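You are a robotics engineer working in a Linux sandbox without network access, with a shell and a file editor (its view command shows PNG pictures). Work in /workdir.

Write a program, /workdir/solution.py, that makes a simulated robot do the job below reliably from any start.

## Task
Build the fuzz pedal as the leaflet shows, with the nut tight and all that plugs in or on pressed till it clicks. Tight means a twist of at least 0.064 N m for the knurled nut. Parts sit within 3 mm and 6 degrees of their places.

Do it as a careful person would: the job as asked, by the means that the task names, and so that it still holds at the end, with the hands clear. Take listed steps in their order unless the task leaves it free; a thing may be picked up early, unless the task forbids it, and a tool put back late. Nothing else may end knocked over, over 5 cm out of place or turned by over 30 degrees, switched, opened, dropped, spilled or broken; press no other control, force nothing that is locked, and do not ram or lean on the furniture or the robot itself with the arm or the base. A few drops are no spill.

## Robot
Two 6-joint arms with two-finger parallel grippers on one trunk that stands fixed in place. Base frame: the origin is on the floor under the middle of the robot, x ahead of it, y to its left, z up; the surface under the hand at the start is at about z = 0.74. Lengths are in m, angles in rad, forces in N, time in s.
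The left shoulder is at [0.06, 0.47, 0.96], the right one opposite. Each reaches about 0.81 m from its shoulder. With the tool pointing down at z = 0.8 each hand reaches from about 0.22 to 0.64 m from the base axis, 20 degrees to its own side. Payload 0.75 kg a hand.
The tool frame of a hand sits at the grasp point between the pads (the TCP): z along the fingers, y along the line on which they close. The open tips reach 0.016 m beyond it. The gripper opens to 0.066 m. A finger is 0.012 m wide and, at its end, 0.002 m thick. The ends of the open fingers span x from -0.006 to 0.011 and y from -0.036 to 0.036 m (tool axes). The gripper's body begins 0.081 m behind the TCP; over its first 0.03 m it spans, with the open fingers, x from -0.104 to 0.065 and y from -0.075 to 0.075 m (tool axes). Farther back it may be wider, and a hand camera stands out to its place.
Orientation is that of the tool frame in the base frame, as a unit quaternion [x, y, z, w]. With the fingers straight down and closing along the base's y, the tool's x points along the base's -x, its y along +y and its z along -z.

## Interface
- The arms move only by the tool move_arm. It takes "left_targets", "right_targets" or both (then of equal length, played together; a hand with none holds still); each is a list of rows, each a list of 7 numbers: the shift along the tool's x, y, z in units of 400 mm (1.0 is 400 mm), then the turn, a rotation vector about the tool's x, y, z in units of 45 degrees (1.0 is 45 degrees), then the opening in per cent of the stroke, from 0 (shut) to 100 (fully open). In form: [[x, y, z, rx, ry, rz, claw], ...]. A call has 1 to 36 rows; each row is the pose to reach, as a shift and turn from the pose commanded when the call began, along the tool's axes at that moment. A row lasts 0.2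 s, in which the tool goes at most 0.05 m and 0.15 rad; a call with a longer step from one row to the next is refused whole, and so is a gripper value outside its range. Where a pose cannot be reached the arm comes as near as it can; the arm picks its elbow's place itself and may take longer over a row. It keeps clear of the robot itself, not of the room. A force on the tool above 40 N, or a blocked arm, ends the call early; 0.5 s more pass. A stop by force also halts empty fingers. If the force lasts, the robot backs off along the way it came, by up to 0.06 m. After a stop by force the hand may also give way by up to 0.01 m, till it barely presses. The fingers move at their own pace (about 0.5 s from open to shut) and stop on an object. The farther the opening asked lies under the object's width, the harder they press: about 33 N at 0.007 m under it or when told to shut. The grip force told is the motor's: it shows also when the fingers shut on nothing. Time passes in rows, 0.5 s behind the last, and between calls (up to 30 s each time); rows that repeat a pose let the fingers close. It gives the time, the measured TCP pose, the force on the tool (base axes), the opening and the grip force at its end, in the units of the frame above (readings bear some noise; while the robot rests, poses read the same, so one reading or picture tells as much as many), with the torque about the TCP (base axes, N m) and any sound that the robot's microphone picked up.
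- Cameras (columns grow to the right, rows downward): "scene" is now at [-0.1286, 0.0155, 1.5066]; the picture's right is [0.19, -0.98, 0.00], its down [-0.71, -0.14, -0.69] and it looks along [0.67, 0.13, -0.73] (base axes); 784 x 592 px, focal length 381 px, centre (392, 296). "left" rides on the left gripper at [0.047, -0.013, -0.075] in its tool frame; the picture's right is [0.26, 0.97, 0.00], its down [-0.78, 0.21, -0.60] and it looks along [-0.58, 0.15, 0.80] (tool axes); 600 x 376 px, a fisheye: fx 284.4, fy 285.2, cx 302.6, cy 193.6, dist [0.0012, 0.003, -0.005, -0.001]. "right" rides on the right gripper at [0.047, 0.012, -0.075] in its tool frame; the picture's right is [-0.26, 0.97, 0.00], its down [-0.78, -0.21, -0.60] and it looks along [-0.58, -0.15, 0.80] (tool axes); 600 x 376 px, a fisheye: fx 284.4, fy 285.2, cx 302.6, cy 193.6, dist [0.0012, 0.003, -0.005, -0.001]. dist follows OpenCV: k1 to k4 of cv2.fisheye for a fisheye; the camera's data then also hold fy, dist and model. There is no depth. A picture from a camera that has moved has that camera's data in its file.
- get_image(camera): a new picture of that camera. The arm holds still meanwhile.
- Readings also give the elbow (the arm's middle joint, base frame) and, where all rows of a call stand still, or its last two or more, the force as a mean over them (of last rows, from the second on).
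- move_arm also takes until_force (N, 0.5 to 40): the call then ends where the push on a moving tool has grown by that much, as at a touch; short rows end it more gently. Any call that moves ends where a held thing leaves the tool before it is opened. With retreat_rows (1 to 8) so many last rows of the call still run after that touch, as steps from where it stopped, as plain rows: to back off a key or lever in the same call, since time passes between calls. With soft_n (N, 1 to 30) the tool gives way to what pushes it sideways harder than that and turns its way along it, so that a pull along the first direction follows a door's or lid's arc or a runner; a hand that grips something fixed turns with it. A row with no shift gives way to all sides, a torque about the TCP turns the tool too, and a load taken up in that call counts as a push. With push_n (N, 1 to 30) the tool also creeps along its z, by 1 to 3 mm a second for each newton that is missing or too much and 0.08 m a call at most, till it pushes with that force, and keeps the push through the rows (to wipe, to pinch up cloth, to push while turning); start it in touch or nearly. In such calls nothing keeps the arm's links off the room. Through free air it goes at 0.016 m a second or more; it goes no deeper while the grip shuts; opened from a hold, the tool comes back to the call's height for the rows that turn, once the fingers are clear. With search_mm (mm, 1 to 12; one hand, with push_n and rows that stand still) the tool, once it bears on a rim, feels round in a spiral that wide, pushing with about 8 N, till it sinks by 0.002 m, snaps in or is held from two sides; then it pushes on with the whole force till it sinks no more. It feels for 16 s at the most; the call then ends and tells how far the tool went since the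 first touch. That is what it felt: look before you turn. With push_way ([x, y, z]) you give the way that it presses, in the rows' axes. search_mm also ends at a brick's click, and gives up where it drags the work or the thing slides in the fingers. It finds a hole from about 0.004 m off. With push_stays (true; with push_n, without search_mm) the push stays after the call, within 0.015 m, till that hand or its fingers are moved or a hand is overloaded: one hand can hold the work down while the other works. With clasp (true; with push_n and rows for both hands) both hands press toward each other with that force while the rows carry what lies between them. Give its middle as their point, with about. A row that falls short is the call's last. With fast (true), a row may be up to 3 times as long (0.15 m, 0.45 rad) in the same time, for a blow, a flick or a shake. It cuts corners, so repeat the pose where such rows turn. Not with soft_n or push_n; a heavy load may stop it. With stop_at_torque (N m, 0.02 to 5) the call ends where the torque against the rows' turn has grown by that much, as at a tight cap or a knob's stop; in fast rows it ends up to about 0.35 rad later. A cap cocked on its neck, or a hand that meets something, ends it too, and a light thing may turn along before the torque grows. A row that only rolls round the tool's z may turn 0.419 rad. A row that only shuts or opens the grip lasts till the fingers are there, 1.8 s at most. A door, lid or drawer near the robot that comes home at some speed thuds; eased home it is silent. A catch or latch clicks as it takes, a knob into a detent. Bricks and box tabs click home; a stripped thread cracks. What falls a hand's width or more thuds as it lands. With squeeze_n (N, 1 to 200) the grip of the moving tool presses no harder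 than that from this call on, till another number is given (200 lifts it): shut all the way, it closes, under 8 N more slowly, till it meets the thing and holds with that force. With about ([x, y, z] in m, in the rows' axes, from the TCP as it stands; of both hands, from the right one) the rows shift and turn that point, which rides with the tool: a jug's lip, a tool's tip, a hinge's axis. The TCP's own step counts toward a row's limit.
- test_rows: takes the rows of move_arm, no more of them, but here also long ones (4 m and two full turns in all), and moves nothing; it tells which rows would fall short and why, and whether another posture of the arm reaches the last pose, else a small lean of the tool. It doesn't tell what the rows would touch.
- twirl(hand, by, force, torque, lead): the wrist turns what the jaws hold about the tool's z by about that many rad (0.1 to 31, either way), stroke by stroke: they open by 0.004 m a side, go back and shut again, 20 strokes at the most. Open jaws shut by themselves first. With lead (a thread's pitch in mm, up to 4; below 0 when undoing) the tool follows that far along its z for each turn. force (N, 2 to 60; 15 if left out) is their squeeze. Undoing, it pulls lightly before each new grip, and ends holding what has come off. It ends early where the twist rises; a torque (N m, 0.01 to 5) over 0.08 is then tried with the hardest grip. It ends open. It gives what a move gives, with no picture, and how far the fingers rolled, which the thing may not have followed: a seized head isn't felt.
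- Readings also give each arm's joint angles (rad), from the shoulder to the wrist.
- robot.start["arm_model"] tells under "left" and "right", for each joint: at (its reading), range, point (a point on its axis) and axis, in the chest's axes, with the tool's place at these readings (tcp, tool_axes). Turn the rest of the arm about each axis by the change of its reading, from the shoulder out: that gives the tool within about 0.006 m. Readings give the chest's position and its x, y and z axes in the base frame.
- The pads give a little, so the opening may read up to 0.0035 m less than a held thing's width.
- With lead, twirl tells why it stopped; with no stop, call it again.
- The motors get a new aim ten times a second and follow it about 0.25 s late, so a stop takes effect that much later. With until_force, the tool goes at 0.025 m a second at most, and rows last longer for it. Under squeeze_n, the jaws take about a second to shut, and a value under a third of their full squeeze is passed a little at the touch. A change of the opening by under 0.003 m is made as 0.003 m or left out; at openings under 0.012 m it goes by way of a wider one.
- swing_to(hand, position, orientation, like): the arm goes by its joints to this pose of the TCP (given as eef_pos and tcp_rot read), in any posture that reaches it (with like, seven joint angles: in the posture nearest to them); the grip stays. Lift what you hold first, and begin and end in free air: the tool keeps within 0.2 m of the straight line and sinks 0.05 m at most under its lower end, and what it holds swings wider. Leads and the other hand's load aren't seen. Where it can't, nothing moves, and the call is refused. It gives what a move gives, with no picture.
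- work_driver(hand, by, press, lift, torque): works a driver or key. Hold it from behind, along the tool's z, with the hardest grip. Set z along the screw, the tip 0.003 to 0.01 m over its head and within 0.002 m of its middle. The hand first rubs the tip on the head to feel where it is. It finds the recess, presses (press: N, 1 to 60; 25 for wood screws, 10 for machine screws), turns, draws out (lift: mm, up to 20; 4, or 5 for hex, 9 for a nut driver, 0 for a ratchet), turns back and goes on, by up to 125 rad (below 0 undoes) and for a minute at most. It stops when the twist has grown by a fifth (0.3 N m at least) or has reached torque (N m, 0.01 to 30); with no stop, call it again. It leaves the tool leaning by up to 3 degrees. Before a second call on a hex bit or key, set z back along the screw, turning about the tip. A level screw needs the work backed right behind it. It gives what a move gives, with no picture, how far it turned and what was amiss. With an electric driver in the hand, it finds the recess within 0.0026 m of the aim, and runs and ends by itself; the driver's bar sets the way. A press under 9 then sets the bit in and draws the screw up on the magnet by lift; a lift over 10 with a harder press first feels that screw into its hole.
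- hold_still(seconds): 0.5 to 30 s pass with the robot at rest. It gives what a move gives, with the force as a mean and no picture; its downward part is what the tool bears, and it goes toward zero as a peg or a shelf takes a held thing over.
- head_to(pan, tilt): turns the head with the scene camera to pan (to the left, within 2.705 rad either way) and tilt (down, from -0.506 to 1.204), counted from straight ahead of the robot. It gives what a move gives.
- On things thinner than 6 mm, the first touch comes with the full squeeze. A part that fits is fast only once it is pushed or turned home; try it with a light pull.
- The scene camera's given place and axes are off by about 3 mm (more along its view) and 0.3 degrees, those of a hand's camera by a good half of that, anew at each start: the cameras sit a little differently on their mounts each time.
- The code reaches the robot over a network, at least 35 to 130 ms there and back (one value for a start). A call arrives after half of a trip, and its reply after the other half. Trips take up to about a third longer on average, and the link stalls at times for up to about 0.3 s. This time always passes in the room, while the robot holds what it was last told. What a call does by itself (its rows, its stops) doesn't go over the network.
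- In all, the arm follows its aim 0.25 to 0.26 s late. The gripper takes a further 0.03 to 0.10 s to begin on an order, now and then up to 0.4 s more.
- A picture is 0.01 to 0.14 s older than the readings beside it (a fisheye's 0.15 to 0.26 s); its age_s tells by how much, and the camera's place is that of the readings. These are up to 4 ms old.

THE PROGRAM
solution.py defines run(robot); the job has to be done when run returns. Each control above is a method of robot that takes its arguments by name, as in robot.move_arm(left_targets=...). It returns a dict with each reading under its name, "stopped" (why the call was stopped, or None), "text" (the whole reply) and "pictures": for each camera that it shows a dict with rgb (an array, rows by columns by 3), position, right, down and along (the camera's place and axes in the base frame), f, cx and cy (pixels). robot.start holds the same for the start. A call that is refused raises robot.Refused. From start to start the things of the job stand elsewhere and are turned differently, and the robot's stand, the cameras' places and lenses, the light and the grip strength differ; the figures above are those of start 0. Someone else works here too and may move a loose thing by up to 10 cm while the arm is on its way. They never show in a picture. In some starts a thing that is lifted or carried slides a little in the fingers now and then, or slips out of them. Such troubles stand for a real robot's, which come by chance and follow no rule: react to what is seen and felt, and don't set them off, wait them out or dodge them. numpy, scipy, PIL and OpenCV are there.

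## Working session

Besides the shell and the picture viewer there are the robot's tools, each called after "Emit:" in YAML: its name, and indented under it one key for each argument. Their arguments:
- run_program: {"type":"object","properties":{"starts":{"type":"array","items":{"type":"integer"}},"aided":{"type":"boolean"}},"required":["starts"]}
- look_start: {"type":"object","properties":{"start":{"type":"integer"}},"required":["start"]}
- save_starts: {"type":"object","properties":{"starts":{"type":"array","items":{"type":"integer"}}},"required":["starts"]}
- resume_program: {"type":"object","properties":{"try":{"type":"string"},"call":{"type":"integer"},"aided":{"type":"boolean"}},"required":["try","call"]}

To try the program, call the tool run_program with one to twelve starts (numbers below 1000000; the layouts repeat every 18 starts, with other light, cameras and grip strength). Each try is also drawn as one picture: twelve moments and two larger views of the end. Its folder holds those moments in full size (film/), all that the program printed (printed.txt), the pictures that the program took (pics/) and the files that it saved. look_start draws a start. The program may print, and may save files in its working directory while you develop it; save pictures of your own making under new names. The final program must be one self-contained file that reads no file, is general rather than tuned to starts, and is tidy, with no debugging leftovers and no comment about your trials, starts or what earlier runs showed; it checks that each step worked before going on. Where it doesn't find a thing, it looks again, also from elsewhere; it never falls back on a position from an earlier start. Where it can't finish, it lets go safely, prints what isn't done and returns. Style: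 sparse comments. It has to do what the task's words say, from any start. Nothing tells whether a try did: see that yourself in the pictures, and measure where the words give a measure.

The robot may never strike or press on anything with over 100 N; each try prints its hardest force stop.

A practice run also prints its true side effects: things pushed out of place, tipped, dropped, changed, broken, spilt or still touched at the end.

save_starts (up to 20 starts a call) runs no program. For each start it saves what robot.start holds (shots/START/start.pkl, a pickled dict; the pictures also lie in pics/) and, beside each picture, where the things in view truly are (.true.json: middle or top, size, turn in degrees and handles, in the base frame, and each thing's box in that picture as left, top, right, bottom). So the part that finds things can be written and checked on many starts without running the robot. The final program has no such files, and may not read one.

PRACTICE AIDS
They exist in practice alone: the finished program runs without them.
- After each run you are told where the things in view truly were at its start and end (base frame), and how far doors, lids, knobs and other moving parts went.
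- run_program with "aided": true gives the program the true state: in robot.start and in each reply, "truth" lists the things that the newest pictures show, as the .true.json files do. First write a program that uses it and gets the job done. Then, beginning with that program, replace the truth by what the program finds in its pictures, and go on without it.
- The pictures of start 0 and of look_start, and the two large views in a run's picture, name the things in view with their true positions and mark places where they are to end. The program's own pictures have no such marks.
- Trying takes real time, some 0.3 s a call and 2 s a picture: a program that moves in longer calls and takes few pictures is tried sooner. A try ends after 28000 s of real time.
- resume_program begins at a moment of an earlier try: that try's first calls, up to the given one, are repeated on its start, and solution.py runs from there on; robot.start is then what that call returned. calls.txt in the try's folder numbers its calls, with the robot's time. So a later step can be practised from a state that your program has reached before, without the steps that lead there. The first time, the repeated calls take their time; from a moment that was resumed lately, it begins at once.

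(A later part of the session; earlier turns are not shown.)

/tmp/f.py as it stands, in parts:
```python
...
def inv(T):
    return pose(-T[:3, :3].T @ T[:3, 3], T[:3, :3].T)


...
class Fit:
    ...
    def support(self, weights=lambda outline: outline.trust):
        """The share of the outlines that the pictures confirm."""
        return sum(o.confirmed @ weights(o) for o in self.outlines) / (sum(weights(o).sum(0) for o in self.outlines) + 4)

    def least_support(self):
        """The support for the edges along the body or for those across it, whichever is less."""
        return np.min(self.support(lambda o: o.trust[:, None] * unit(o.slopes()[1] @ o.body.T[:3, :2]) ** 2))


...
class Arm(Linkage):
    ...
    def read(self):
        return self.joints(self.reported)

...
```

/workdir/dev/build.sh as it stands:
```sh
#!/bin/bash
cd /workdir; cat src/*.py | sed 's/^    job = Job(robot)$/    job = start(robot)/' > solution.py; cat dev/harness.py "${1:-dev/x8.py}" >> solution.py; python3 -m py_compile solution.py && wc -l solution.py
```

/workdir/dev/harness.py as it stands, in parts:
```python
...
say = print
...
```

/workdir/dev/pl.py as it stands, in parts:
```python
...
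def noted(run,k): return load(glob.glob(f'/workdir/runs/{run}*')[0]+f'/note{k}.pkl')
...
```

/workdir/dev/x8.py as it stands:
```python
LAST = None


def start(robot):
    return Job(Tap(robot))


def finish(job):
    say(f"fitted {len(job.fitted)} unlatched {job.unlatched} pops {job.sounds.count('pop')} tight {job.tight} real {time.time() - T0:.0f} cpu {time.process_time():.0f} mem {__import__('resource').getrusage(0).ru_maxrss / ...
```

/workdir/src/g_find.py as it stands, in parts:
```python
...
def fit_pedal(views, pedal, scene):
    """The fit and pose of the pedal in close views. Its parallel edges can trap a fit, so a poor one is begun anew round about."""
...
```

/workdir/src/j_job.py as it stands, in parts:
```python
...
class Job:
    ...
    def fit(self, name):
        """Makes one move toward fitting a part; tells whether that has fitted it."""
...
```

```bash
cd /workdir && grep -v "^ENTER\|^straddle\|unmoved\|^PECK" runs/065_start130/log.txt | cut -c1-130 | head -34; cat dev/sm.py; dev/build.sh
```

```text
===== washer
  note 0 locate washer score 0.81 d [ 0.18 -0.88 -0.02] [0. 0. 0.]
take right washer miss [-1.32 -1.2   0.75] tilt 7
gap 0.0207 0.022 33.2 miss [-1.32 -1.2   0.75]
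  note 1 inspect True washer score 0.44 d [-0.18 -0.17 -0.01] [-0.23  0.14  0.39]
  note 2 inspect True washer score 0.46 d [0.01 0.07 0.01] [-0.29  0.09  0.03]
  note 3 sight base score 0.63 d [0.54 1.63 0.23] [ 0.45  0.25 -0.02]
      load on pedal [ 1.49  0.41 33.03  0.61 -0.06  0.35]
  note 4 inspect True washer score 0.43 d [ 0.    0.04 -0.  ] [-0.19  0.    0.02]
  note 5 sight base score 0.64 d [ 0.15 -0.05  0.03] [ 0.06 -0.1   0.15]
      load on pedal [-1.08  1.61 26.14  0.17 -0.13 -0.08]
AGAIN [-0.81 -1.7  19.47]
  note 6 inspect True washer score 0.43 d [0.01 0.03 0.01] [-0.29  0.09  0.03]
  note 7 sight base score 0.61 d [ 0.   -0.21  0.12] [-0.11  0.14 -0.08]
      load on pedal [ 0.94  1.11 33.2   0.17  0.04  0.17]
  note 8 inspect True washer score 0.45 d [0.02 0.05 0.01] [-0.2   0.13  0.04]
  note 9 sight base score 0.62 d [-0.23  0.78 -0.22] [-0.13 -0.44 -0.15]
      load on pedal [-1.05  1.18 27.92 -0.36  0.03 -0.2 ]
ABOVE [ 0.15  0.17 20.55]
let go 0.0318 0.0
  note 10 sight base score 0.63 d [ 0.19 -0.1  -0.02] [ 0.08 -0.09  0.02]
  note 11 check washer score 0.66 d [-0.3   0.38 -0.16] [-0.53 -0.55 -0.15]
== checkpoint 625 washer t=1125.7 real=576
===== nut
  note 12 locate nut score 0.67 d [0.45 0.52 0.05] [0. 0. 0.]
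take right nut miss [0.18 0.53 1.71] tilt 0
gap 0.0192 0.0206 32.9 miss [0.18 0.53 1.71]
  note 13 inspect True nut score 0.61 d [-0.39 -0.09 -0.07] [-0.06  0.02 -0.16]
   slid? 0.22 0.25 [ 0.51  0.17 -1.03  0.03  0.35 -0.28]
  note 14 inspect True nut score 0.22 d [-0.03 -0.01 -0.04] [-0.01  0.05 -0.03]
  note 15 sight base score 0.62 d [-0.38  0.02 -0.43] [-0.14  0.04  0.26]
      load on pedal [ 4.58  3.6  15.16  0.66 -1.05 -0.2 ]
   slid? 0.33 0.34 [ 0.12 -0.02 -0.26  0.17 -0.05 -0.5 ]
  note 16 inspect True nut score 0.33 d [-0.03 -0.03 -0.04] [ 0.   -0.07 -0.01]
import sys,glob,re
# sm.py RUN : one line per part
for d in sorted(glob.glob(f'/workdir/runs/{sys.argv[1]}*'),key=lambda s:int(s.split('start')[-1])):
    L=open(d+'/log.txt').read().split('\n'); out=[]; cur='pre'; ev=[]
    def flush():
        global ev
        s=''.join(ev); ev=[]
        s=s.replace('TEs','',1) if s.startswith('TEs') else s
        if s.strip(): out.append(f'{cur}:{s.strip()}')
    for l in L:
        if l.startswith('====='): flush(); cur=l[6:].replace('transistor ','tr').replace('yellow ','y').replace('blue ','b').replace('red ','r').replace('black ','b').replace('white ','w')
        elif l.startswith('take'): ev.append('T')
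        elif l.startswith('put'): ev.append('p')
        elif l.startswith('ABOVE'): ev.append('E')
        elif l.startswith('PUSH'): ev.append('!')
        elif l.startswith('FEEL'): ev.append('f')
        elif l.startswith('PECK'): ev.append('k')
        elif l.startswith('SLID'): ev.append('S')
        elif ' point ' in l:
            a=float(l.replace(']',' ').split()[-1]); ev.append(f'@{a:.0f}' if abs(a)>2.4 else '')
        elif 'heard' in l: ev.append(''.join({'snap':'s','pop':'P'}.get(w,f'<{w}>') for w in re.findall(r'\w+',l.split('heard:')[1].split('|')[0])))
        elif l.startswith('Trouble'):
            m=' ['+l.split(': ',1)[1][:40].replace('the ','')+'] '; ev.append('*' if m in ev[-6:] or ev[-3:].count('*') and m in ev else m)
        elif l.startswith('Not done'): ev.append(' ['+l[:70]+'] ')
        elif ' search ' in l and ev[-1:]!=['?']: ev.append('?')
        elif 'leant' in l: ev.append('<leant>')
        elif ' check ' in l:
            sc=float(re.search(r'score (\S+)',l).group(1))
            if sc<0.3: ev.append(f'(chk {sc})')
        elif l.startswith('NUT'): turns=l.split()[1]
        elif 'twists' in l: tw=re.findall(r'-?[\d.]+',l.split(']')[0])
        elif l.startswith('== check') and ' nut t=' in l: ev.append(f' {turns} '+','.join(tw[-5:]))
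    flush(); print(d.split('/')[-1],' | '.join(out))
2671 solution.py
```

```bash
cd /workdir && export OMP_NUM_THREADS=1 && cat > dev/t12.py <<'EOF'
exec(open('/workdir/dev/pl.py').read())
for k in (142,146,150,156,161,166,191,193):
    tag,view,bodies,scene,score=noted('064_start130',k); fit,T=fit_pedal([view],bodies[0],scene)
    say(k,round(fit.least_support(),2),round(fit.support(),2),(inv(bodies[0].T)@T)[:3,3]*1e3)
EOF
python3 dev/t12.py
```

```text
142 0.56 0.69 [ 0.14 -4.16  0.34]
146 0.58 0.66 [ 0.02 -8.53  0.13]
150 0.62 0.7 [  0.08 -11.49  -0.08]
156 0.61 0.7 [  0.09 -14.42  -0.1 ]
161 0.61 0.66 [  0.03 -13.84   0.19]
166 0.58 0.65 [ -0.3  -13.63  -0.18]
191 0.49 0.5 [  0.29 -15.27  -1.32]
193 0.06 0.43 [-0.    0.04  0.01]
```

Emit:
run_program:
  starts: [107,108,109,110,111,112,113,114,115,116,117,118]

```text
start 107: the program ran to its end; ended at 2303 s after 1330 calls; force stops 0; side effects: none; picture: runs/066_start107/film.png
truly, at the start (base frame, m): pedal base middle [0.451, -0.074, 0.75], turned -87.0 degrees; pedal cover middle [0.457, -0.169, 0.755], turned -103.0 degrees; circuit board middle [0.404, 0.047, 0.756], turned -109.0 degrees; pedal battery middle [0.339, 0.191, 0.748], turned -31.0 degrees; transistor middle [0.256, 0.067, 0.745], turned 109.0 degrees; transistor middle [0.582, -0.042, 0.745], turned -108.0 degrees; white jack socket middle [0.511, 0.061, 0.747], turned 24.0 degrees; black jack socket middle [0.451, 0.13, 0.747], turned 175.0 degrees; red potentiometer middle [0.503, 0.17, 0.748], turned 0.0 degrees; yellow potentiometer middle [0.271, 0.024, 0.748], turned 14.0 degrees; blue potentiometer middle [0.377, -0.261, 0.748], turned 55.0 degrees; foot switch middle [0.333, -0.035, 0.748],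 turned 96.0 degrees; knurled nut middle [0.451, -0.339, 0.744], turned 49.0 degrees; red knob middle [0.328, -0.334, 0.748], turned -97.0 degrees; yellow knob middle [0.561, -0.284, 0.748], turned 81.0 degrees; blue knob middle [0.262, -0.091, 0.748], turned 51.0 degrees
truly, at the end (base frame, m): pedal base middle [0.329, -0.083, 0.75], turned -29.0 degrees; pedal cover middle [0.33, -0.083, 0.76], turned -29.0 degrees; switch washer middle [0.319, -0.103, 0.776], turned 30.0 degrees; circuit board middle [0.337, -0.07, 0.757], turned -29.0 degrees; pedal battery middle [0.302, -0.131, 0.757], turned -29.0 degrees; transistor middle [0.334, -0.112, 0.763], turned -29.0 degrees; transistor middle [0.302, -0.093, 0.763], turned 152.0 degrees; white jack socket middle [0.318, -0.07, 0.764], turned -30.0 degrees; black jack socket middle [0.346, -0.086, 0.764], turned -29.0 degrees; red potentiometer middle [0.344, -0.03, 0.773], turned 60.0 degrees; yellow potentiometer middle [0.367, -0.043, 0.773], turned 61.0 degrees; blue potentiometer middle [0.344, -0.057, 0.773], turned 62.0 degrees; foot switch middle [0.318, -0.102, 0.777], turned -32.0 degrees; knurled nut middle [0.318, -0.102, 0.782], turned 162.0 degrees; red knob middle [0.344, -0.03, 0.785], turned -28.0 degrees; yellow knob middle [0.367, -0.043, 0.785], turned -28.0 degrees
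fitted 17 unlatched 0 pops 5 tight True real 1655 cpu 245 mem 385

start 108: the program ran to its end; ended at 1734 s after 966 calls; force stops 0; side effects: none; picture: runs/066_start108/film.png
truly, at the start (base frame, m): pedal base middle [0.441, 0.007, 0.75], turned -79.0 degrees; pedal cover middle [0.431, -0.1, 0.755], turned -86.0 degrees; switch washer middle [0.564, -0.158, 0.754], turned -86.0 degrees; circuit board middle [0.467, 0.1, 0.756], turned -98.0 degrees; pedal battery middle [0.597, 0.282, 0.748], turned -66.0 degrees; transistor middle [0.553, 0.138, 0.745], turned -74.0 degrees; transistor middle [0.325, 0.175, 0.745], turned 33.0 degrees; white jack socket middle [0.444, 0.162, 0.747], turned -116.0 degrees; black jack socket middle [0.609, 0.182, 0.747], turned -76.0 degrees; red potentiometer middle [0.49, 0.297, 0.748], turned 168.0 degrees; yellow potentiometer middle [0.601, 0.013, 0.748], turned -77.0 degrees; blue potentiometer middle [0.442, 0.202, 0.748], turned 172.0 degrees; foot switch middle [0.288, 0.092, 0.748], turned 58.0 degrees; knurled nut middle [0.436, -0.19, 0.744], turned -104.0 degrees; red knob middle [0.567, -0.034, 0.748], turned 116.0 degrees; yellow knob middle [0.386, -0.247, 0.748], turned 43.0 degrees
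truly, at the end (base frame, m): pedal base middle [0.338, 0.048, 0.75], turned 166.0 degrees; pedal cover middle [0.338, 0.048, 0.76], turned 166.0 degrees; red potentiometer middle [0.338, -0.008, 0.773], turned 76.0 degrees; yellow potentiometer middle [0.312, -0.001, 0.773], turned 76.0 degrees; blue potentiometer middle [0.331, 0.019, 0.773], turned 76.0 degrees; red knob middle [0.567, -0.034, 0.748], turned 116.0 degrees; yellow knob middle [0.386, -0.247, 0.748], turned 43.0 degrees; blue knob middle [0.378, -0.186, 0.748], turned 32.0 degrees; switch topper middle [0.346, 0.073, 0.798], turned -84.0 degrees; thumb nut middle [0.424, 0.652, 0.906], turned -90.0 degrees; black block middle [0.409, -0.413, 0.795], turned -90.0 degrees; red block middle [0.337, -0.485, 0.783], turned -86.0 degrees; teal block middle [0.409, -0.485, 0.77], turned -94.0 degrees; yellow block middle [0.337, -0.413, 0.758], turned -89.0 degrees; red block middle [0.481, -0.413, 0.783], turned -92.0 degrees; scrap tray middle [0.377, 0.492, 0.755], turned -90.0 degrees
Not done the cap cannot be found
fitted 13 unlatched 0 pops 4 tight True real 1284 cpu 144 mem 501

start 109: the program ran to its end; ended at 1506 s after 899 calls; force stops 0; side effects: none; picture: runs/066_start109/film.png
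truly, at the start (base frame, m): pedal base middle [0.369, -0.064, 0.75], turned -90.0 degrees; pedal cover middle [0.392, -0.198, 0.755], turned -90.0 degrees; switch washer middle [0.466, -0.275, 0.754], turned -110.0 degrees; circuit board middle [0.406, 0.058, 0.756], turned -73.0 degrees; pedal battery middle [0.333, 0.248, 0.748], turned -78.0 degrees; transistor middle [0.3, 0.181, 0.745], turned 29.0 degrees; transistor middle [0.249, -0.018, 0.745], turned -103.0 degrees; white jack socket middle [0.241, 0.078, 0.747], turned -86.0 degrees; black jack socket middle [0.499, -0.073, 0.747], turned 13.0 degrees; red potentiometer middle [0.431, 0.16, 0.748], turned 116.0 degrees; yellow potentiometer middle [0.572, 0.145, 0.748], turned 90.0 degrees; blue potentiometer middle [0.475, 0.24, 0.748], turned 72.0 degrees; foot switch middle [0.54, -0.125, 0.748], turned -112.0 degrees; knurled nut middle [0.529, 0.062, 0.744], turned 125.0 degrees; red knob middle [0.404, -0.264, 0.748], turned -80.0 degrees; yellow knob middle [0.557, -0.187, 0.748], turned 92.0 degrees
truly, at the end (base frame, m): pedal base middle [0.37, -0.064, 0.75], turned -90.0 degrees; pedal cover middle [0.37, -0.064, 0.76], turned -90.0 degrees; switch washer middle [0.348, -0.064, 0.776], turned -98.0 degrees; black jack socket middle [0.376, -0.08, 0.764], turned -90.0 degrees; red potentiometer middle [0.424, -0.051, 0.773], turned 0.0 degrees; yellow potentiometer middle [0.424, -0.078, 0.773], turned 179.0 degrees; blue potentiometer middle [0.4, -0.064, 0.773], turned 0.0 degrees; foot switch middle [0.348, -0.065, 0.777], turned 179.0 degrees; knurled nut middle [0.348, -0.065, 0.782], turned 158.0 degrees; red knob middle [0.424, -0.051, 0.785], turned -90.0 degrees; yellow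 knob middle [0.424, -0.078, 0.785], turned -89.0 degrees; blue knob middle [0.4, -0.064, 0.785], turned -90.0 degrees; switch topper middle [0.348, -0.065, 0.797], turned -63.0 degrees; thumb nut middle [0.374, 0.552, 0.906], turned -90.0 degrees; guard cage middle [0.374, 0.62, 0.857], turned -90.0 degrees; thumb nut middle [0.374, 0.688, 0.906], turned -90.0 degrees
fitted 17 unlatched 0 pops 4 tight True real 1206 cpu 129 mem 327

start 110: the program ran to its end; ended at 1527 s after 984 calls; force stops 0; side effects: none; picture: runs/066_start110/film.png
truly, at the start (base frame, m): pedal base middle [0.41, 0.088, 0.75], turned -97.0 degrees; pedal cover middle [0.442, 0.002, 0.755], turned -90.0 degrees; switch washer middle [0.517, -0.076, 0.754], turned -85.0 degrees; circuit board middle [0.442, 0.218, 0.756], turned -90.0 degrees; pedal battery middle [0.295, 0.263, 0.748], turned 41.0 degrees; transistor middle [0.649, 0.382, 0.745], turned -173.0 degrees; transistor middle [0.481, 0.151, 0.745], turned 4.0 degrees; white jack socket middle [0.523, 0.165, 0.747], turned 28.0 degrees; black jack socket middle [0.562, 0.289, 0.747], turned 143.0 degrees; red potentiometer middle [0.53, 0.107, 0.748], turned 93.0 degrees; yellow potentiometer middle [0.333, 0.191, 0.748], turned -122.0 degrees; blue potentiometer middle [0.575, 0.236, 0.748], turned 140.0 degrees; foot switch middle [0.273, 0.123, 0.748], turned -126.0 degrees; knurled nut middle [0.572, 0.168, 0.744], turned 102.0 degrees; red knob middle [0.399, -0.09, 0.748], turned -148.0 degrees; yellow knob middle [0.584, -0.048, 0.748], turned 79.0 degrees
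truly, at the end (base frame, m): pedal base middle [0.321, 0.059, 0.75], turned -14.0 degrees; pedal cover middle [0.322, 0.059, 0.76], turned -14.0 degrees; switch washer middle [0.316, 0.038, 0.776], turned -23.0 degrees; knurled nut middle [0.316, 0.037, 0.782], turned 36.0 degrees; red knob middle [0.322, 0.114, 0.785], turned -15.0 degrees; yellow knob middle [0.348, 0.108, 0.785], turned -13.0 degrees; blue knob middle [0.329, 0.088, 0.785], turned -13.0 degrees; switch topper middle [0.316, 0.037, 0.797], turned 9.0 degrees; red block middle [0.337, -0.385, 0.783], turned -86.0 degrees; teal block middle [0.409, -0.385, 0.77], turned -94.0 degrees; black block middle [0.409, -0.313, 0.795], turned -90.0 degrees; diffuser board middle [0.454, -0.54, 0.762], turned -90.0 degrees; thumb nut middle [0.424, 0.752, 0.906], turned -90.0 degrees; blown valve middle [0.517, 0.571, 0.786], turned -90.0 degrees; scrap tray middle [0.377, 0.592, 0.755], turned -90.0 degrees; yellow block middle [0.337, -0.313, 0.758], turned -89.0 degrees
fitted 17 unlatched 0 pops 3 tight True real 1213 cpu 102 mem 328

start 111: the program ran to its end; ended at 1482 s after 887 calls; force stops 0; side effects: none; picture: runs/066_start111/film.png
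truly, at the start (base frame, m): pedal base middle [0.354, -0.371, 0.75], turned -85.0 degrees; pedal cover middle [0.442, -0.117, 0.755], turned 133.0 degrees; switch washer middle [0.567, -0.172, 0.754], turned -71.0 degrees; circuit board middle [0.505, 0.053, 0.756], turned -94.0 degrees; pedal battery middle [0.392, 0.145, 0.748], turned 130.0 degrees; transistor middle [0.341, -0.127, 0.745], turned 99.0 degrees; white jack socket middle [0.363, 0.044, 0.747], turned 169.0 degrees; black jack socket middle [0.385, 0.233, 0.747], turned 30.0 degrees; red potentiometer middle [0.468, 0.168, 0.748], turned -31.0 degrees; yellow potentiometer middle [0.292, 0.158, 0.748], turned -163.0 degrees; blue potentiometer middle [0.292, -0.12, 0.748], turned -71.0 degrees; foot switch middle [0.53, 0.183, 0.748], turned 77.0 degrees; knurled nut middle [0.532, -0.354, 0.744], turned 118.0 degrees; red knob middle [0.464, -0.351, 0.748], turned -158.0 degrees; yellow knob middle [0.53, -0.259, 0.748], turned -102.0 degrees; blue knob middle [0.296, -0.034, 0.748], turned -179.0 degrees
truly, at the end (base frame, m): pedal base middle [0.308, 0.064, 0.75], turned 179.0 degrees; pedal cover middle [0.308, 0.064, 0.76], turned 179.0 degrees; switch washer middle [0.308, 0.086, 0.776], turned -30.0 degrees; red potentiometer middle [0.32, 0.01, 0.773], turned 88.0 degrees; yellow potentiometer middle [0.293, 0.01, 0.773], turned 90.0 degrees; blue potentiometer middle [0.307, 0.034, 0.773], turned 89.0 degrees; foot switch middle [0.308, 0.086, 0.777], turned 177.0 degrees; knurled nut middle [0.308, 0.086, 0.782], turned -83.0 degrees; red knob middle [0.32, 0.01, 0.785], turned 177.0 degrees; yellow knob middle [0.293, 0.01, 0.785], turned 180.0 degrees; blue knob middle [0.307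, 0.034, 0.785], turned 177.0 degrees; switch topper middle [0.308, 0.086, 0.797], turned -69.0 degrees; thumb nut middle [0.424, 0.552, 0.906], turned -90.0 degrees; guard cage middle [0.424, 0.62, 0.857], turned -90.0 degrees; valve shield middle [0.424, 0.62, 0.838], turned -90.0 degrees; black block middle [0.409, -0.513, 0.795], turned -90.0 degrees
fitted 17 unlatched 0 pops 4 tight True real 1185 cpu 131 mem 328

start 112: the program ran to its end; ended at 1572 s after 996 calls; force stops 0; side effects: none; picture: runs/066_start112/film.png
truly, at the start (base frame, m): pedal base middle [0.444, -0.066, 0.75], turned -94.0 degrees; pedal cover middle [0.417, -0.171, 0.755], turned -89.0 degrees; switch washer middle [0.54, -0.268, 0.754], turned -100.0 degrees; circuit board middle [0.462, 0.056, 0.756], turned -85.0 degrees; pedal battery middle [0.605, -0.071, 0.748], turned 92.0 degrees; transistor middle [0.472, -0.006, 0.745], turned -82.0 degrees; white jack socket middle [0.267, 0.071, 0.747], turned -168.0 degrees; black jack socket middle [0.459, 0.243, 0.747], turned 159.0 degrees; red potentiometer middle [0.297, -0.09, 0.748], turned 66.0 degrees; yellow potentiometer middle [0.493, 0.128, 0.748], turned -91.0 degrees; blue potentiometer middle [0.352, 0.189, 0.748], turned 126.0 degrees; foot switch middle [0.599, -0.142, 0.748], turned 2.0 degrees; knurled nut middle [0.296, -0.203, 0.744], turned 69.0 degrees; red knob middle [0.385, -0.284, 0.748], turned -82.0 degrees; yellow knob middle [0.433, -0.271, 0.748], turned -145.0 degrees; blue knob middle [0.333, -0.274, 0.748], turned 135.0 degrees
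truly, at the end (base frame, m): pedal base middle [0.337, -0.022, 0.75], turned -151.0 degrees; pedal cover middle [0.337, -0.022, 0.76], turned -151.0 degrees; switch washer middle [0.326, -0.003, 0.776], turned -150.0 degrees; circuit board middle [0.345, -0.035, 0.757], turned -151.0 degrees; red potentiometer middle [0.375, -0.063, 0.773], turned 118.0 degrees; yellow potentiometer middle [0.351, -0.076, 0.773], turned -151.0 degrees; blue potentiometer middle [0.352, -0.048, 0.773], turned -61.0 degrees; foot switch middle [0.327, -0.002, 0.777], turned -152.0 degrees; knurled nut middle [0.327, -0.002, 0.782], turned -80.0 degrees; red knob middle [0.375, -0.063, 0.785], turned -153.0 degrees; yellow knob middle [0.351, -0.076, 0.785], turned -152.0 degrees; blue knob middle [0.352, -0.048, 0.785], turned -152.0 degrees; switch topper middle [0.327, -0.002, 0.797], turned -11.0 degrees; thumb nut middle [0.424, 0.552, 0.906], turned -90.0 degrees; guard cage middle [0.424, 0.62, 0.857], turned -90.0 degrees; thumb nut middle [0.424, 0.688, 0.906], turned -90.0 degrees
fitted 17 unlatched 0 pops 5 tight True real 1302 cpu 155 mem 327

start 113: the program ran to its end; ended at 1639 s after 975 calls; force stops 0; side effects: none; picture: runs/066_start113/film.png
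truly, at the start (base frame, m): pedal base middle [0.379, 0.014, 0.75], turned -96.0 degrees; pedal cover middle [0.445, -0.077, 0.755], turned -91.0 degrees; switch washer middle [0.438, -0.179, 0.754], turned -89.0 degrees; circuit board middle [0.545, 0.091, 0.756], turned -67.0 degrees; pedal battery middle [0.426, 0.26, 0.748], turned 15.0 degrees; transistor middle [0.322, 0.18, 0.745], turned -62.0 degrees; transistor middle [0.599, 0.197, 0.745], turned -103.0 degrees; white jack socket middle [0.379, 0.161, 0.747], turned -46.0 degrees; black jack socket middle [0.539, 0.163, 0.747], turned -26.0 degrees; red potentiometer middle [0.346, -0.068, 0.748], turned -90.0 degrees; yellow potentiometer middle [0.269, 0.165, 0.748], turned -26.0 degrees; blue potentiometer middle [0.455, 0.367, 0.748], turned -1.0 degrees; foot switch middle [0.416, 0.153, 0.748], turned 92.0 degrees; knurled nut middle [0.574, -0.144, 0.744], turned -28.0 degrees; red knob middle [0.548, 0.02, 0.748], turned -177.0 degrees; yellow knob middle [0.381, -0.144, 0.748], turned 34.0 degrees
truly, at the end (base frame, m): pedal base middle [0.353, 0.072, 0.75], turned -136.0 degrees; pedal cover middle [0.353, 0.072, 0.76], turned -136.0 degrees; switch washer middle [0.338, 0.087, 0.776], turned -173.0 degrees; black jack socket middle [0.346, 0.056, 0.764], turned -136.0 degrees; knurled nut middle [0.338, 0.088, 0.782], turned 11.0 degrees; red knob middle [0.401, 0.042, 0.785], turned -136.0 degrees; yellow knob middle [0.381, 0.023, 0.785], turned -136.0 degrees; blue knob middle [0.374, 0.05, 0.785], turned -135.0 degrees; switch topper middle [0.338, 0.088, 0.797], turned -116.0 degrees; thumb nut middle [0.424, 0.652, 0.906], turned -90.0 degrees; black block middle [0.409,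 -0.413, 0.795], turned -90.0 degrees; red block middle [0.337, -0.485, 0.783], turned -86.0 degrees; teal block middle [0.409, -0.485, 0.77], turned -94.0 degrees; yellow block middle [0.337, -0.413, 0.758], turned -89.0 degrees; red block middle [0.481, -0.413, 0.783], turned -92.0 degrees; blown valve middle [0.517, 0.471, 0.786], turned -90.0 degrees
fitted 17 unlatched 0 pops 5 tight True real 1243 cpu 110 mem 323

start 114: the program ran to its end; ended at 206 s after 100 calls; force stops 0; side effects: fz base is still touched; picture: runs/066_start114/film.png
truly, at the start (base frame, m): pedal base middle [0.636, -0.188, 0.75], turned -180.0 degrees; pedal cover middle [0.579, -0.025, 0.755], turned -84.0 degrees; switch washer middle [0.554, -0.27, 0.754], turned -65.0 degrees; circuit board middle [0.529, 0.101, 0.756], turned -93.0 degrees; pedal battery middle [0.439, -0.08, 0.748], turned -71.0 degrees; transistor middle [0.44, 0.075, 0.745], turned -123.0 degrees; transistor middle [0.384, 0.252, 0.745], turned 56.0 degrees; white jack socket middle [0.437, 0.025, 0.747], turned 33.0 degrees; black jack socket middle [0.35, 0.031, 0.747], turned 53.0 degrees; red potentiometer middle [0.64, 0.053, 0.748], turned -13.0 degrees; yellow potentiometer middle [0.315, 0.199, 0.748], turned 81.0 degrees; blue potentiometer middle [0.35, 0.137, 0.748], turned 101.0 degrees; foot switch middle [0.575, 0.234, 0.748], turned -30.0 degrees; knurled nut middle [0.59, -0.328, 0.744], turned -137.0 degrees; red knob middle [0.373, -0.267, 0.748], turned -121.0 degrees; yellow knob middle [0.391, -0.214, 0.748], turned -141.0 degrees
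truly, at the end (base frame, m): pedal base middle [0.357, -0.48, 1.047], turned -14.0 degrees; pedal cover middle [0.579, -0.025, 0.755], turned -84.0 degrees; switch washer middle [0.554, -0.27, 0.754], turned -65.0 degrees; circuit board middle [0.529, 0.101, 0.756], turned -93.0 degrees; pedal battery middle [0.439, -0.08, 0.748], turned -71.0 degrees; transistor middle [0.44, 0.075, 0.745], turned -123.0 degrees; transistor middle [0.384, 0.252, 0.745], turned 56.0 degrees; white jack socket middle [0.437, 0.025, 0.747], turned 33.0 degrees; black jack socket middle [0.35, 0.031, 0.747], turned 53.0 degrees; red potentiometer middle [0.64, 0.053, 0.748], turned -13.0 degrees; yellow potentiometer middle [0.315, 0.199, 0.748], turned 81.0 degrees; blue potentiometer middle [0.413, 0.2, 0.748], turned 101.0 degrees; foot switch middle [0.575, 0.234, 0.748], turned -30.0 degrees; knurled nut middle [0.59, -0.328, 0.744], turned -137.0 degrees; red knob middle [0.373, -0.267, 0.748], turned -121.0 degrees; yellow knob middle [0.391, -0.214, 0.748], turned -141.0 degrees
CRASH 'base'
CRASH 'base'
CRASH 'base'
CRASH 'base'
CRASH 'base'
CRASH 'base'
CRASH 'base'
CRASH 'base'
CRASH 'base'
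CRASH 'base'
Not done placing the base keeps failing
fitted 0 unlatched 0 pops 0 tight False real 387 cpu 61 mem 330

start 115: the program ran to its end; ended at 1891 s after 1103 calls; force stops 0; side effects: none; picture: runs/066_start115/film.png
truly, at the start (base frame, m): pedal base middle [0.527, -0.155, 0.75], turned 91.0 degrees; pedal cover middle [0.357, -0.318, 0.755], turned -174.0 degrees; switch washer middle [0.602, -0.27, 0.754], turned -125.0 degrees; circuit board middle [0.478, -0.051, 0.756], turned -60.0 degrees; pedal battery middle [0.557, 0.059, 0.748], turned -82.0 degrees; transistor middle [0.305, 0.074, 0.745], turned 136.0 degrees; white jack socket middle [0.381, -0.15, 0.747], turned -171.0 degrees; black jack socket middle [0.379, 0.108, 0.747], turned 40.0 degrees; red potentiometer middle [0.582, -0.072, 0.748], turned 47.0 degrees; yellow potentiometer middle [0.376, -0.023, 0.748], turned -106.0 degrees; blue potentiometer middle [0.686, 0.151, 0.748], turned -22.0 degrees; foot switch middle [0.535, 0.134, 0.748], turned -146.0 degrees; knurled nut middle [0.463, -0.336, 0.744], turned -46.0 degrees; red knob middle [0.427, -0.285, 0.748], turned 125.0 degrees; yellow knob middle [0.434, -0.382, 0.748], turned -13.0 degrees; blue knob middle [0.667, -0.306, 0.748], turned 104.0 degrees
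truly, at the end (base frame, m): pedal base middle [0.381, 0.051, 0.75], turned -60.0 degrees; pedal cover middle [0.381, 0.05, 0.76], turned -60.0 degrees; switch washer middle [0.362, 0.04, 0.776], turned -90.0 degrees; knurled nut middle [0.361, 0.04, 0.782], turned 38.0 degrees; red knob middle [0.421, 0.089, 0.785], turned -63.0 degrees; yellow knob middle [0.434, 0.066, 0.785], turned -62.0 degrees; blue knob middle [0.407, 0.066, 0.785], turned -60.0 degrees; switch topper middle [0.361, 0.04, 0.797], turned 127.0 degrees; thumb nut middle [0.474, 0.502, 0.906], turned -90.0 degrees; guard cage middle [0.474, 0.57, 0.857], turned -90.0 degrees; thumb nut middle [0.474, 0.638, 0.906], turned -90.0 degrees; valve shield middle [0.474, 0.57, 0.838], turned -90.0 degrees; black block middle [0.459, -0.563, 0.795], turned -90.0 degrees; yellow block middle [0.387, -0.563, 0.758], turned -89.0 degrees; red block middle [0.387, -0.635, 0.783], turned -86.0 degrees; red block middle [0.531, -0.563, 0.783], turned -92.0 degrees
fitted 17 unlatched 0 pops 5 tight True real 1502 cpu 237 mem 326

start 116: the program ran to its end; ended at 1380 s after 881 calls; force stops 0; side effects: none; picture: runs/066_start116/film.png
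truly, at the start (base frame, m): pedal base middle [0.429, -0.166, 0.75], turned 93.0 degrees; pedal cover middle [0.458, -0.442, 0.755], turned 81.0 degrees; switch washer middle [0.525, -0.248, 0.754], turned -68.0 degrees; circuit board middle [0.391, -0.085, 0.756], turned -92.0 degrees; pedal battery middle [0.294, 0.145, 0.748], turned 37.0 degrees; transistor middle [0.487, 0.118, 0.745], turned -162.0 degrees; transistor middle [0.373, 0.033, 0.745], turned 119.0 degrees; white jack socket middle [0.421, 0.156, 0.747], turned 137.0 degrees; black jack socket middle [0.253, 0.056, 0.747], turned -95.0 degrees; red potentiometer middle [0.376, 0.123, 0.748], turned 81.0 degrees; yellow potentiometer middle [0.479, -0.009, 0.748], turned 22.0 degrees; blue potentiometer middle [0.544, -0.132, 0.748], turned -128.0 degrees; foot switch middle [0.431, 0.045, 0.748], turned 96.0 degrees; knurled nut middle [0.369, -0.36, 0.744], turned 112.0 degrees; red knob middle [0.392, -0.312, 0.748], turned 56.0 degrees; yellow knob middle [0.606, -0.41, 0.748], turned 111.0 degrees
truly, at the end (base frame, m): pedal base middle [0.304, 0.028, 0.75], turned -1.0 degrees; pedal cover middle [0.304, 0.028, 0.76], turned -1.0 degrees; switch washer middle [0.304, 0.006, 0.776], turned 57.0 degrees; red potentiometer middle [0.291, 0.082, 0.773], turned -90.0 degrees; yellow potentiometer middle [0.318, 0.082, 0.773], turned -91.0 degrees; blue potentiometer middle [0.304, 0.058, 0.773], turned -90.0 degrees; foot switch middle [0.304, 0.006, 0.777], turned -2.0 degrees; knurled nut middle [0.304, 0.006, 0.782], turned 46.0 degrees; red knob middle [0.291, 0.082, 0.785], turned 1.0 degrees; yellow knob middle [0.318, 0.082, 0.785], turned 0.0 degrees; blue knob middle [0.304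, 0.058, 0.785], turned -1.0 degrees; switch topper middle [0.304, 0.006, 0.797], turned -86.0 degrees; thumb nut middle [0.374, 0.502, 0.906], turned -90.0 degrees; guard cage middle [0.374, 0.57, 0.857], turned -90.0 degrees; thumb nut middle [0.374, 0.638, 0.906], turned -90.0 degrees; valve shield middle [0.374, 0.57, 0.838], turned -90.0 degrees
fitted 17 unlatched 0 pops 5 tight True real 1099 cpu 93 mem 322

start 117: the program ran to its end; ended at 1712 s after 1025 calls; force stops 0; side effects: none; picture: runs/066_start117/film.png
truly, at the start (base frame, m): pedal base middle [0.439, -0.051, 0.75], turned -20.0 degrees; pedal cover middle [0.312, -0.186, 0.755], turned 13.0 degrees; switch washer middle [0.531, -0.216, 0.754], turned -108.0 degrees; circuit board middle [0.473, 0.121, 0.756], turned -108.0 degrees; pedal battery middle [0.513, 0.208, 0.748], turned -96.0 degrees; transistor middle [0.325, 0.168, 0.745], turned -15.0 degrees; transistor middle [0.323, 0.057, 0.745], turned -142.0 degrees; white jack socket middle [0.297, 0.269, 0.747], turned 59.0 degrees; black jack socket middle [0.478, 0.282, 0.747], turned 77.0 degrees; red potentiometer middle [0.58, -0.113, 0.748], turned 82.0 degrees; yellow potentiometer middle [0.391, 0.202, 0.748], turned 154.0 degrees; blue potentiometer middle [0.443, 0.357, 0.748], turned -85.0 degrees; foot switch middle [0.567, 0.066, 0.748], turned -128.0 degrees; knurled nut middle [0.522, -0.05, 0.744], turned 97.0 degrees; red knob middle [0.399, -0.173, 0.748], turned 110.0 degrees; yellow knob middle [0.394, -0.243, 0.748], turned -1.0 degrees
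truly, at the end (base frame, m): pedal base middle [0.368, -0.054, 0.75], turned 75.0 degrees; pedal cover middle [0.368, -0.054, 0.76], turned 75.0 degrees; switch washer middle [0.389, -0.06, 0.776], turned 42.0 degrees; circuit board middle [0.353, -0.05, 0.757], turned 75.0 degrees; pedal battery middle [0.42, -0.069, 0.757], turned 74.0 degrees; transistor middle [0.394, -0.042, 0.763], turned -17.0 degrees; transistor middle [0.384, -0.078, 0.763], turned -16.0 degrees; white jack socket middle [0.358, -0.068, 0.764], turned 75.0 degrees; black jack socket middle [0.366, -0.037, 0.764], turned 75.0 degrees; red potentiometer middle [0.312, -0.053, 0.773], turned -15.0 degrees; yellow potentiometer middle [0.319, -0.027, 0.773], turned -15.0 degrees; blue potentiometer middle [0.339, -0.046, 0.773], turned 166.0 degrees; foot switch middle [0.389, -0.06, 0.777], turned -15.0 degrees; knurled nut middle [0.389, -0.06, 0.782], turned -156.0 degrees; red knob middle [0.312, -0.053, 0.785], turned 74.0 degrees; yellow knob middle [0.319, -0.027, 0.785], turned 75.0 degrees
fitted 17 unlatched 0 pops 5 tight True real 1246 cpu 103 mem 325

start 118: the program ran to its end; ended at 1574 s after 973 calls; force stops 0; side effects: none; picture: runs/066_start118/film.png
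truly, at the start (base frame, m): pedal base middle [0.392, -0.04, 0.75], turned -90.0 degrees; pedal cover middle [0.351, -0.206, 0.755], turned -176.0 degrees; switch washer middle [0.434, -0.156, 0.754], turned -111.0 degrees; circuit board middle [0.423, 0.036, 0.756], turned -86.0 degrees; pedal battery middle [0.427, 0.113, 0.748], turned 63.0 degrees; transistor middle [0.405, 0.175, 0.745], turned 64.0 degrees; transistor middle [0.306, 0.049, 0.745], turned -13.0 degrees; white jack socket middle [0.561, -0.074, 0.747], turned 174.0 degrees; black jack socket middle [0.531, 0.113, 0.747], turned 71.0 degrees; red potentiometer middle [0.27, 0.141, 0.748], turned 105.0 degrees; yellow potentiometer middle [0.504, -0.102, 0.748], turned -27.0 degrees; blue potentiometer middle [0.36, 0.183, 0.748], turned 95.0 degrees; foot switch middle [0.556, 0.259, 0.748], turned -46.0 degrees; knurled nut middle [0.58, -0.234, 0.744], turned 133.0 degrees; red knob middle [0.277, -0.063, 0.748], turned -2.0 degrees; yellow knob middle [0.507, -0.17, 0.748], turned -77.0 degrees
truly, at the end (base frame, m): pedal base middle [0.355, -0.036, 0.75], turned -122.0 degrees; pedal cover middle [0.355, -0.036, 0.76], turned -122.0 degrees; switch washer middle [0.336, -0.024, 0.776], turned -62.0 degrees; circuit board middle [0.368, -0.044, 0.757], turned -122.0 degrees; pedal battery middle [0.309, -0.007, 0.757], turned -122.0 degrees; transistor middle [0.346, -0.009, 0.763], turned -120.0 degrees; transistor middle [0.327, -0.04, 0.763], turned 148.0 degrees; white jack socket middle [0.369, -0.025, 0.764], turned -122.0 degrees; black jack socket middle [0.352, -0.053, 0.764], turned -121.0 degrees; red potentiometer middle [0.408, -0.053, 0.773], turned -32.0 degrees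; yellow potentiometer middle [0.394, -0.076, 0.773], turned -32.0 degrees; blue potentiometer middle [0.381, -0.052, 0.773], turned -31.0 degrees; foot switch middle [0.336, -0.024, 0.777], turned -123.0 degrees; knurled nut middle [0.336, -0.024, 0.782], turned 103.0 degrees; red knob middle [0.408, -0.053, 0.785], turned -122.0 degrees; yellow knob middle [0.394, -0.076, 0.785], turned -122.0 degrees
fitted 17 unlatched 0 pops 5 tight True real 1264 cpu 136 mem 323
```

```bash
cd /workdir && cut -c1-160 runs/066_start114/log.txt | head -60; echo ......; awk '/===== cap/,0' runs/066_start108/log.txt | grep -v "unmoved\|straddle\|stray\|  up \|orient" | cut -c1-140 | head -90
```

```text
{'cover': 0.62, 'board': 0.55, 'base': 0.67, 'battery': 0.59, 'cap': 0.81, 'red knob': 0.88, 'blue knob': 0.75, 'blue pot': 0.56, 'yellow knob': 0.76, 'yellow p
      orient washer [0.47 0.15 0.47 0.15]
      orient white jack [ 0.01 -0.04]
      orient black jack [ 0.04 -0.03]
== checkpoint 59 survey t=102.0 real=309
  note 0 locate blue pot score 0.56 d [ 0.77  0.47 -0.09] [ 0.04 -0.35  0.68]
straddle [-0.02 -0.13  0.34]
take left blue pot miss [0.48 0.07 0.54] tilt 0
gap 0.015 0.016 31.8 miss [0.48 0.07 0.54]
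  note 1 inspect True blue pot score 0.39 d [0.3  0.02 0.05] [-0.07 -0.3   0.14]
      unmoved 0.4 0.4
  note 2 inspect True blue pot score 0.40 d [-0.05  0.    0.  ] [-0.07 -0.12 -0.02]
put [0.68 2.42 0.56] [ 0.5 -0.2  0.8] tilt 0
let go 0.026 0.0
  note 3 locate base score 0.79 d [-0.   -0.65  0.3 ] [ 0.06  0.65 -0.28]
straddle [ 0.7  -0.43 -0.64]
take right base miss [-0.66  0.33 -0.64] tilt 34
gap 0.0352 0.0358 31.3 miss [-0.66  0.33 -0.64]
  note 4 inspect True base score 0.63 d [ 0.86 -0.    0.35] [-0.04 -0.22  0.29]
      unmoved 0.56 0.57
  note 5 inspect True base score 0.56 d [0.   0.04 0.01] [-0.09  0.24  0.19]
put [-2.83  0.72  2.31] [-2.3 -6.1  0.2] tilt 34
   [85 move_arm] stopped in row 2 (right hand): the held thing left the tool; the commanded pose is now the measured one
Trouble with placing the base: stopped in row 2 (right hand): the held thing left the tool; the commanded pose is now the measured one
Trouble with placing the base: 'base'
CRASH Traceback (most recent call last):
  File "solution.py", line 2404, in persist
    if step():
       ~~~~^^
  File "solution.py", line 2432, in arrange
    there, move = self.planner.workplace()
                  ~~~~~~~~~~~~~~~~~~~~~~^^
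  File "solution.py", line 1742, in workplace
    bodies, pedal, move = self.bench.bodies, self.bench.bodies["base"], self.unstacking("base")
                                             ~~~~~~~~~~~~~~~~~^^^^^^^^
KeyError: 'base'

Trouble with placing the base: 'base'
CRASH Traceback (most recent call last):
  File "solution.py", line 2404, in persist
    if step():
       ~~~~^^
  File "solution.py", line 2432, in arrange
    there, move = self.planner.workplace()
                  ~~~~~~~~~~~~~~~~~~~~~~^^
  File "solution.py", line 1742, in workplace
    bodies, pedal, move = self.bench.bodies, self.bench.bodies["base"], self.unstacking("base")
                                             ~~~~~~~~~~~~~~~~~^^^^^^^^
KeyError: 'base'

Trouble with placing the base: 'base'
CRASH Traceback (most recent call last):
  File "solution.py", line 2404, in persist
    if step():
       ~~~~^^
  File "solution.py", line 2432, in arrange
    there, move = self.planner.workplace()
                  ~~~~~~~~~~~~~~~~~~~~~~^^
  File "solution.py", line 1742, in workplace
    bodies, pedal, move = self.bench.bodies, self.bench.bodies["base"], self.unstacking("base")
......
===== cap
  note 150 locate cap score 0.66 d [ 0.1  -0.34  0.19] [0. 0. 0.]
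take right cap miss [0.23 0.62 1.32] tilt 14
gap 0.0207 0.021 28.9 miss [0.23 0.62 1.32]
  note 151 inspect True cap score 0.65 d [-0.49  0.02 -0.01] [ 0.09  0.2  -0.18]
  note 152 inspect True cap score 0.57 d [0.12 0.03 0.05] [ 0.06  0.06 -0.01]
  note 153 sight base score 0.49 d [ 0.29 -0.57 -1.8 ] [ 0.01 -0.21  0.13]
      load on pedal [ 0.67  4.68 12.5   1.35 -0.68 -0.42]
  note 154 inspect True cap score 0.60 d [0.08 0.01 0.03] [ 0.08 -0.   -0.01]
  note 155 sight base score 0.44 d [0.45 1.19 1.06] [ 0.38 -0.07  0.07]
      load on pedal [-1.12  0.97 14.36  0.45  0.16  0.05]
ABOVE [0.14 1.02 8.48]
ENTER 2.5 [0.22 1.05 5.06] [-2.2 -3.1  4.8]
ENTER -1.0 [1.14 2.38 3.84] [-0.6 -0.4  5. ]
PRESS 8 [1.1  2.85 1.74] [2.4 5.1 8.9]
PRESS 14 [ 0.74  0.88 -3.45] [ 0.  -0.2 14.1]
let go 0.0315 0.1
  note 156 sight base score 0.45 d [-0.64 -0.73  0.82] [-0.9   0.28 -0.29]
PUSH cap 8 [-0.31  0.42  5.11] [-0.5  1.7 15.4]
PUSH cap 14 [-0.01  0.72  4.91] [ 1.1 -1.4 21.4]
PUSH cap 20 [0.09 0.82 4.81] [-0.7  0.9 25.7]
PUSH cap 24 [0.22 0.81 4.72] [ 0.2 -1.4 32.1]
  note 157 sight base score 0.44 d [-0.16  0.27  0.13] [-0.17  0.18 -0.17]
PUSH cap 8 [ 0.83 -0.25  4.88] [-1.9  3.  17.2]
PUSH cap 14 [ 1.15 -0.29  4.79] [-0.6  1.1 23.3]
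PUSH cap 20 [ 1.28 -0.39  4.69] [-1.7  0.3 29.8]
PUSH cap 24 [ 1.38 -0.39  4.59] [-1.5  1.5 33.1]
DISOWN cap
  note 158 locate cap score 0.26 d [1.15 0.91 0.01] [0. 0. 0.]
Trouble with fitting the cap: the cap is not where it was
  note 159 search cap score 0.28 d [2.06 1.31 1.05] [0. 0. 0.]
  note 160 search cap score 0.25 d [2.3  1.82 1.37] [0. 0. 0.]
  note 161 search cap score 0.31 d [1.12 1.99 1.06] [0. 0. 0.]
  note 162 search cap score 0.28 d [2.03 1.24 0.83] [0. 0. 0.]
  note 163 search cap score 0.27 d [1.96 1.26 1.44] [0. 0. 0.]
  note 164 search cap score 0.30 d [1.86 1.3  1.6 ] [0. 0. 0.]
  note 165 search cap score 0.30 d [1.85 1.28 1.69] [0. 0. 0.]
  note 166 search cap score 0.28 d [2.56 1.88 0.4 ] [0. 0. 0.]
  note 167 search cap score 0.16 d [2.38 1.78 0.56] [0. 0. 0.]
  note 168 search cap score 0.30 d [1.86 1.3  1.6 ] [0. 0. 0.]
  note 169 search cap score 0.30 d [1.86 1.3  1.6 ] [0. 0. 0.]
  note 170 search cap score 0.28 d [1.77 1.35 2.03] [0. 0. 0.]
  note 171 search cap score 0.28 d [1.77 1.35 2.03] [0. 0. 0.]
  note 172 search cap score 0.28 d [1.77 1.35 2.03] [0. 0. 0.]
  note 173 search cap score 0.16 d [2.16 2.11 1.31] [0. 0. 0.]
Not done: the cap cannot be found. Still to do: fit the cap, fit the blue knob, fit the yellow knob, fit the red knob.
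 Traceback (most recent call last):
  File "solution.py", line 2541, in run
    job.build()
    ~~~~~~~~~^^
  File "solution.py", line 2518, in build
    self.add(name)
    ~~~~~~~~^^^^^^
  File "solution.py", line 2495, in add
    self.persist(f"fitting the {name}", lambda: name in self.fitted or self.fit(name), 36)
    ~~~~~~~~~~~~^^^^^^^^^^^^^^^^^^^^^^^^^^^^^^^^^^^^^^^^^^^^^^^^^^^^^^^^^^^^^^^^^^^^^^^^^^
  File "solution.py", line 2403, in persist
    self.recover()
    ~~~~~~~~~~~~^^
  File "solution.py", line 2397, in recover
    self.search(next(iter(self.bench.missing)))
    ~~~~~~~~~~~^^^^^^^^^^^^^^^^^^^^^^^^^^^^^^^^
  File "solution.py", line 1970, in search
    raise Stuck(f"the {name} cannot be found")
<run_path>.Stuck: the cap cannot be found
```

```bash
cd /workdir && python3 dev/sm.py 066 | cut -c1-700
```

```text
066_start107 pre:TpTp | battery:TpTEs | board:TEEs | tr1:TpTE [transistor 1 does not go home] p?TEs | tr2:TpTpTEs | wjack:T [white jack sits badly in fingers] p?T*p?TEs | bpot:TpTEs | ypot:Tp [yellow pot is not where it was] ?TE [yellow pot does not go home] p?TE*p?TEs | rpot:[red pot is not where it was] ?TpTpTEP [red pot does not go home] p?!!!!!!!!!s!TEs | switch:[switch is not where it was] ?TpTE [switch does not go home] p?TE*p?TEs | cover:T [cover is not in fingers] ?TE | washer:TE | nut:TEPsPsPsP!s! 6.0 0.07,0.2,0.15,0.18,0.15 | rknob:TEEs@3
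066_start108 pre:Tp | battery:TpT [stopped in row 3 (left hand): held t] ?TE [battery does not go home] p?TEs | tr1:TpTEs | tr2:TpTpTEs | bjack:TpTEs | bpot:TpTEs | ypot:TpTpTEs | rpot:TpTpTEs | switch:TpTEs | cover:TE | washer:TE | nut:TEPsPsPsP!s! 5.99 0.08,0.12,0.19,0.17,0.18 | cap:TE!!!!!!!! [cap is not where it was] ? [Not done: the cap cannot be found. Still to do: fit the cap, fit the b]
066_start109 pre:? | tr1:TpTEs | tr2:TpTpTEs | wjack:TpTEs | bpot:TpTpTEs | ypot:TpTpTEs | rpot:TpTEs | switch:TpTEs | cover:TE | washer:TE | nut:TEPsPsPsP!s! 6.0 0.07,0.15,0.12,0.19,0.18 | rknob:TEEs
066_start110 pre:Tp | battery:TEEfS [battery sits badly in fingers] p?TEEs | tr1:TpTEs | tr2:TpTpTEs | bpot:TpTEs | ypot:TpTEs | rpot:TpTE [red pot does not go home] p?TEs | switch:TpTpTEs | cover:TE | washer:TE | nut:TEPsP!s! 6.0 0.18,0.17,0.16,0.18 | cap:TpTEs | bknob:TEPss@4 | yknob:TpTEs | rknob:TpTEs
066_start111 pre:Tp | board:TEEs | tr1:TpTEs | tr2:TpTEs | bpot:TpTEs | ypot:TpTpTEs | rpot:TpTEs | switch:TpT [switch is not in fingers] ?TpTEs | cover:TE | washer:TE | nut:TEPsPsPsP!s! 6.0 0.1,0.16,0.18,0.19,0.26 | bknob:TEEs | yknob:@-3 | rknob:TEEfs
066_start112 pre:Tp | battery:TpTEs | board:TEEfs | tr1:TpTEs | tr2:TpTSEs | bjack:P!s! | bpot:TpTpTEs | ypot:TpTEs | rpot:TpTEs | switch:TpTpTEs | cover:TE | washer:TE | nut:TEP!s! 6.0 0.14,0.14,0.17,0.16 | cap:TEPs!s! | bknob:TEEfPss | yknob:TEEfPss@-3 | rknob:TEEfs
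066_start113 pre:Tp | board:TEEfs | tr1:TpTEs | tr2:TpTpTEs | bpot:TpTpTEs | ypot:TpTEs | rpot:[red pot is not where it was] ?TpTEs | switch:TpTEs | cover:TpT [cover is not in fingers] ?T*?TE | washer:TEk | nut:TEEPsPsPsP!s! 6.0 0.14,0.17,0.15,0.19,0.16 | cap:TEP!ss! | yknob:TEEfs | rknob:TpTEs
066_start114 pre:TpTp [stopped in row 2 (right hand): held ]  ['base'] ********* [Not done: placing the base keeps failing. Still to do: fit the battery]
066_start115 pre:Tp | battery:TpTE [battery does not go home] p?TE*p?TEs | tr1:TpTpTEs | tr2:TpTpTEs | wjack:TpTEs | bpot:TpTpTEs | ypot:TpTEs | rpot:TpTpTEs | switch:TpT [switch sits badly in fingers] ?TEs | cover:TEE | washer:TE | nut:TEPsPsPsP!s! 5.25 0.01,0.02,0.01,0.03,0.01 | cap:TEEPf [cap does not go home] p?!s!TEs | bknob:TpTEs | yknob:TpTEs | rknob:TpTEEs@-3@-2
066_start116 pre:Tp | tr1:TpTEs | tr2:TpTEs | bjack:TpTEs | bpot:TpTEs | ypot:TpTpTEs | rpot:TpTEs | switch:TpTEs | cover:TE | washer:TE | nut:TEPsPsPsP!s! 5.99 0.17,0.13,0.19,0.18 | yknob:TpTEs | rknob:TEEfPss@7
066_start117 pre:Tp | battery:T [stopped in row 8 (left hand): held t] ?TpTEs | tr1:TpTEs | tr2:TpTEs | bpot:TpTSE [blue pot does not go home] p?TEs | ypot:TpTEs | rpot:TpTpTE [red pot does not go home] p?TEs | switch:[switch is not where it was] ?TpTpTEs | cover:TEE | washer:TE | nut:TEPsPsPsP!s! 5.99 0.07,0.17,0.17,0.14,0.15 | cap:TEPss | bknob:@-17@9 | rknob:TEEfs
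066_start118 pre:Tp | tr1:TpTpTEs | tr2:TpTEs | wjack:TpTEs | bpot:TpTpTEs | ypot:TpTpTEs | rpot:TpTpTEs | switch:TpTp [switch is not where it was] ?TEs | cover:TE | washer:TE | nut:TEPsPsPsP!s! 6.0 0.11,0.19,0.2,0.18,0.21 | cap:TE!s!Ps! | bknob:[blue knob is not where it was] ?TEEs
```

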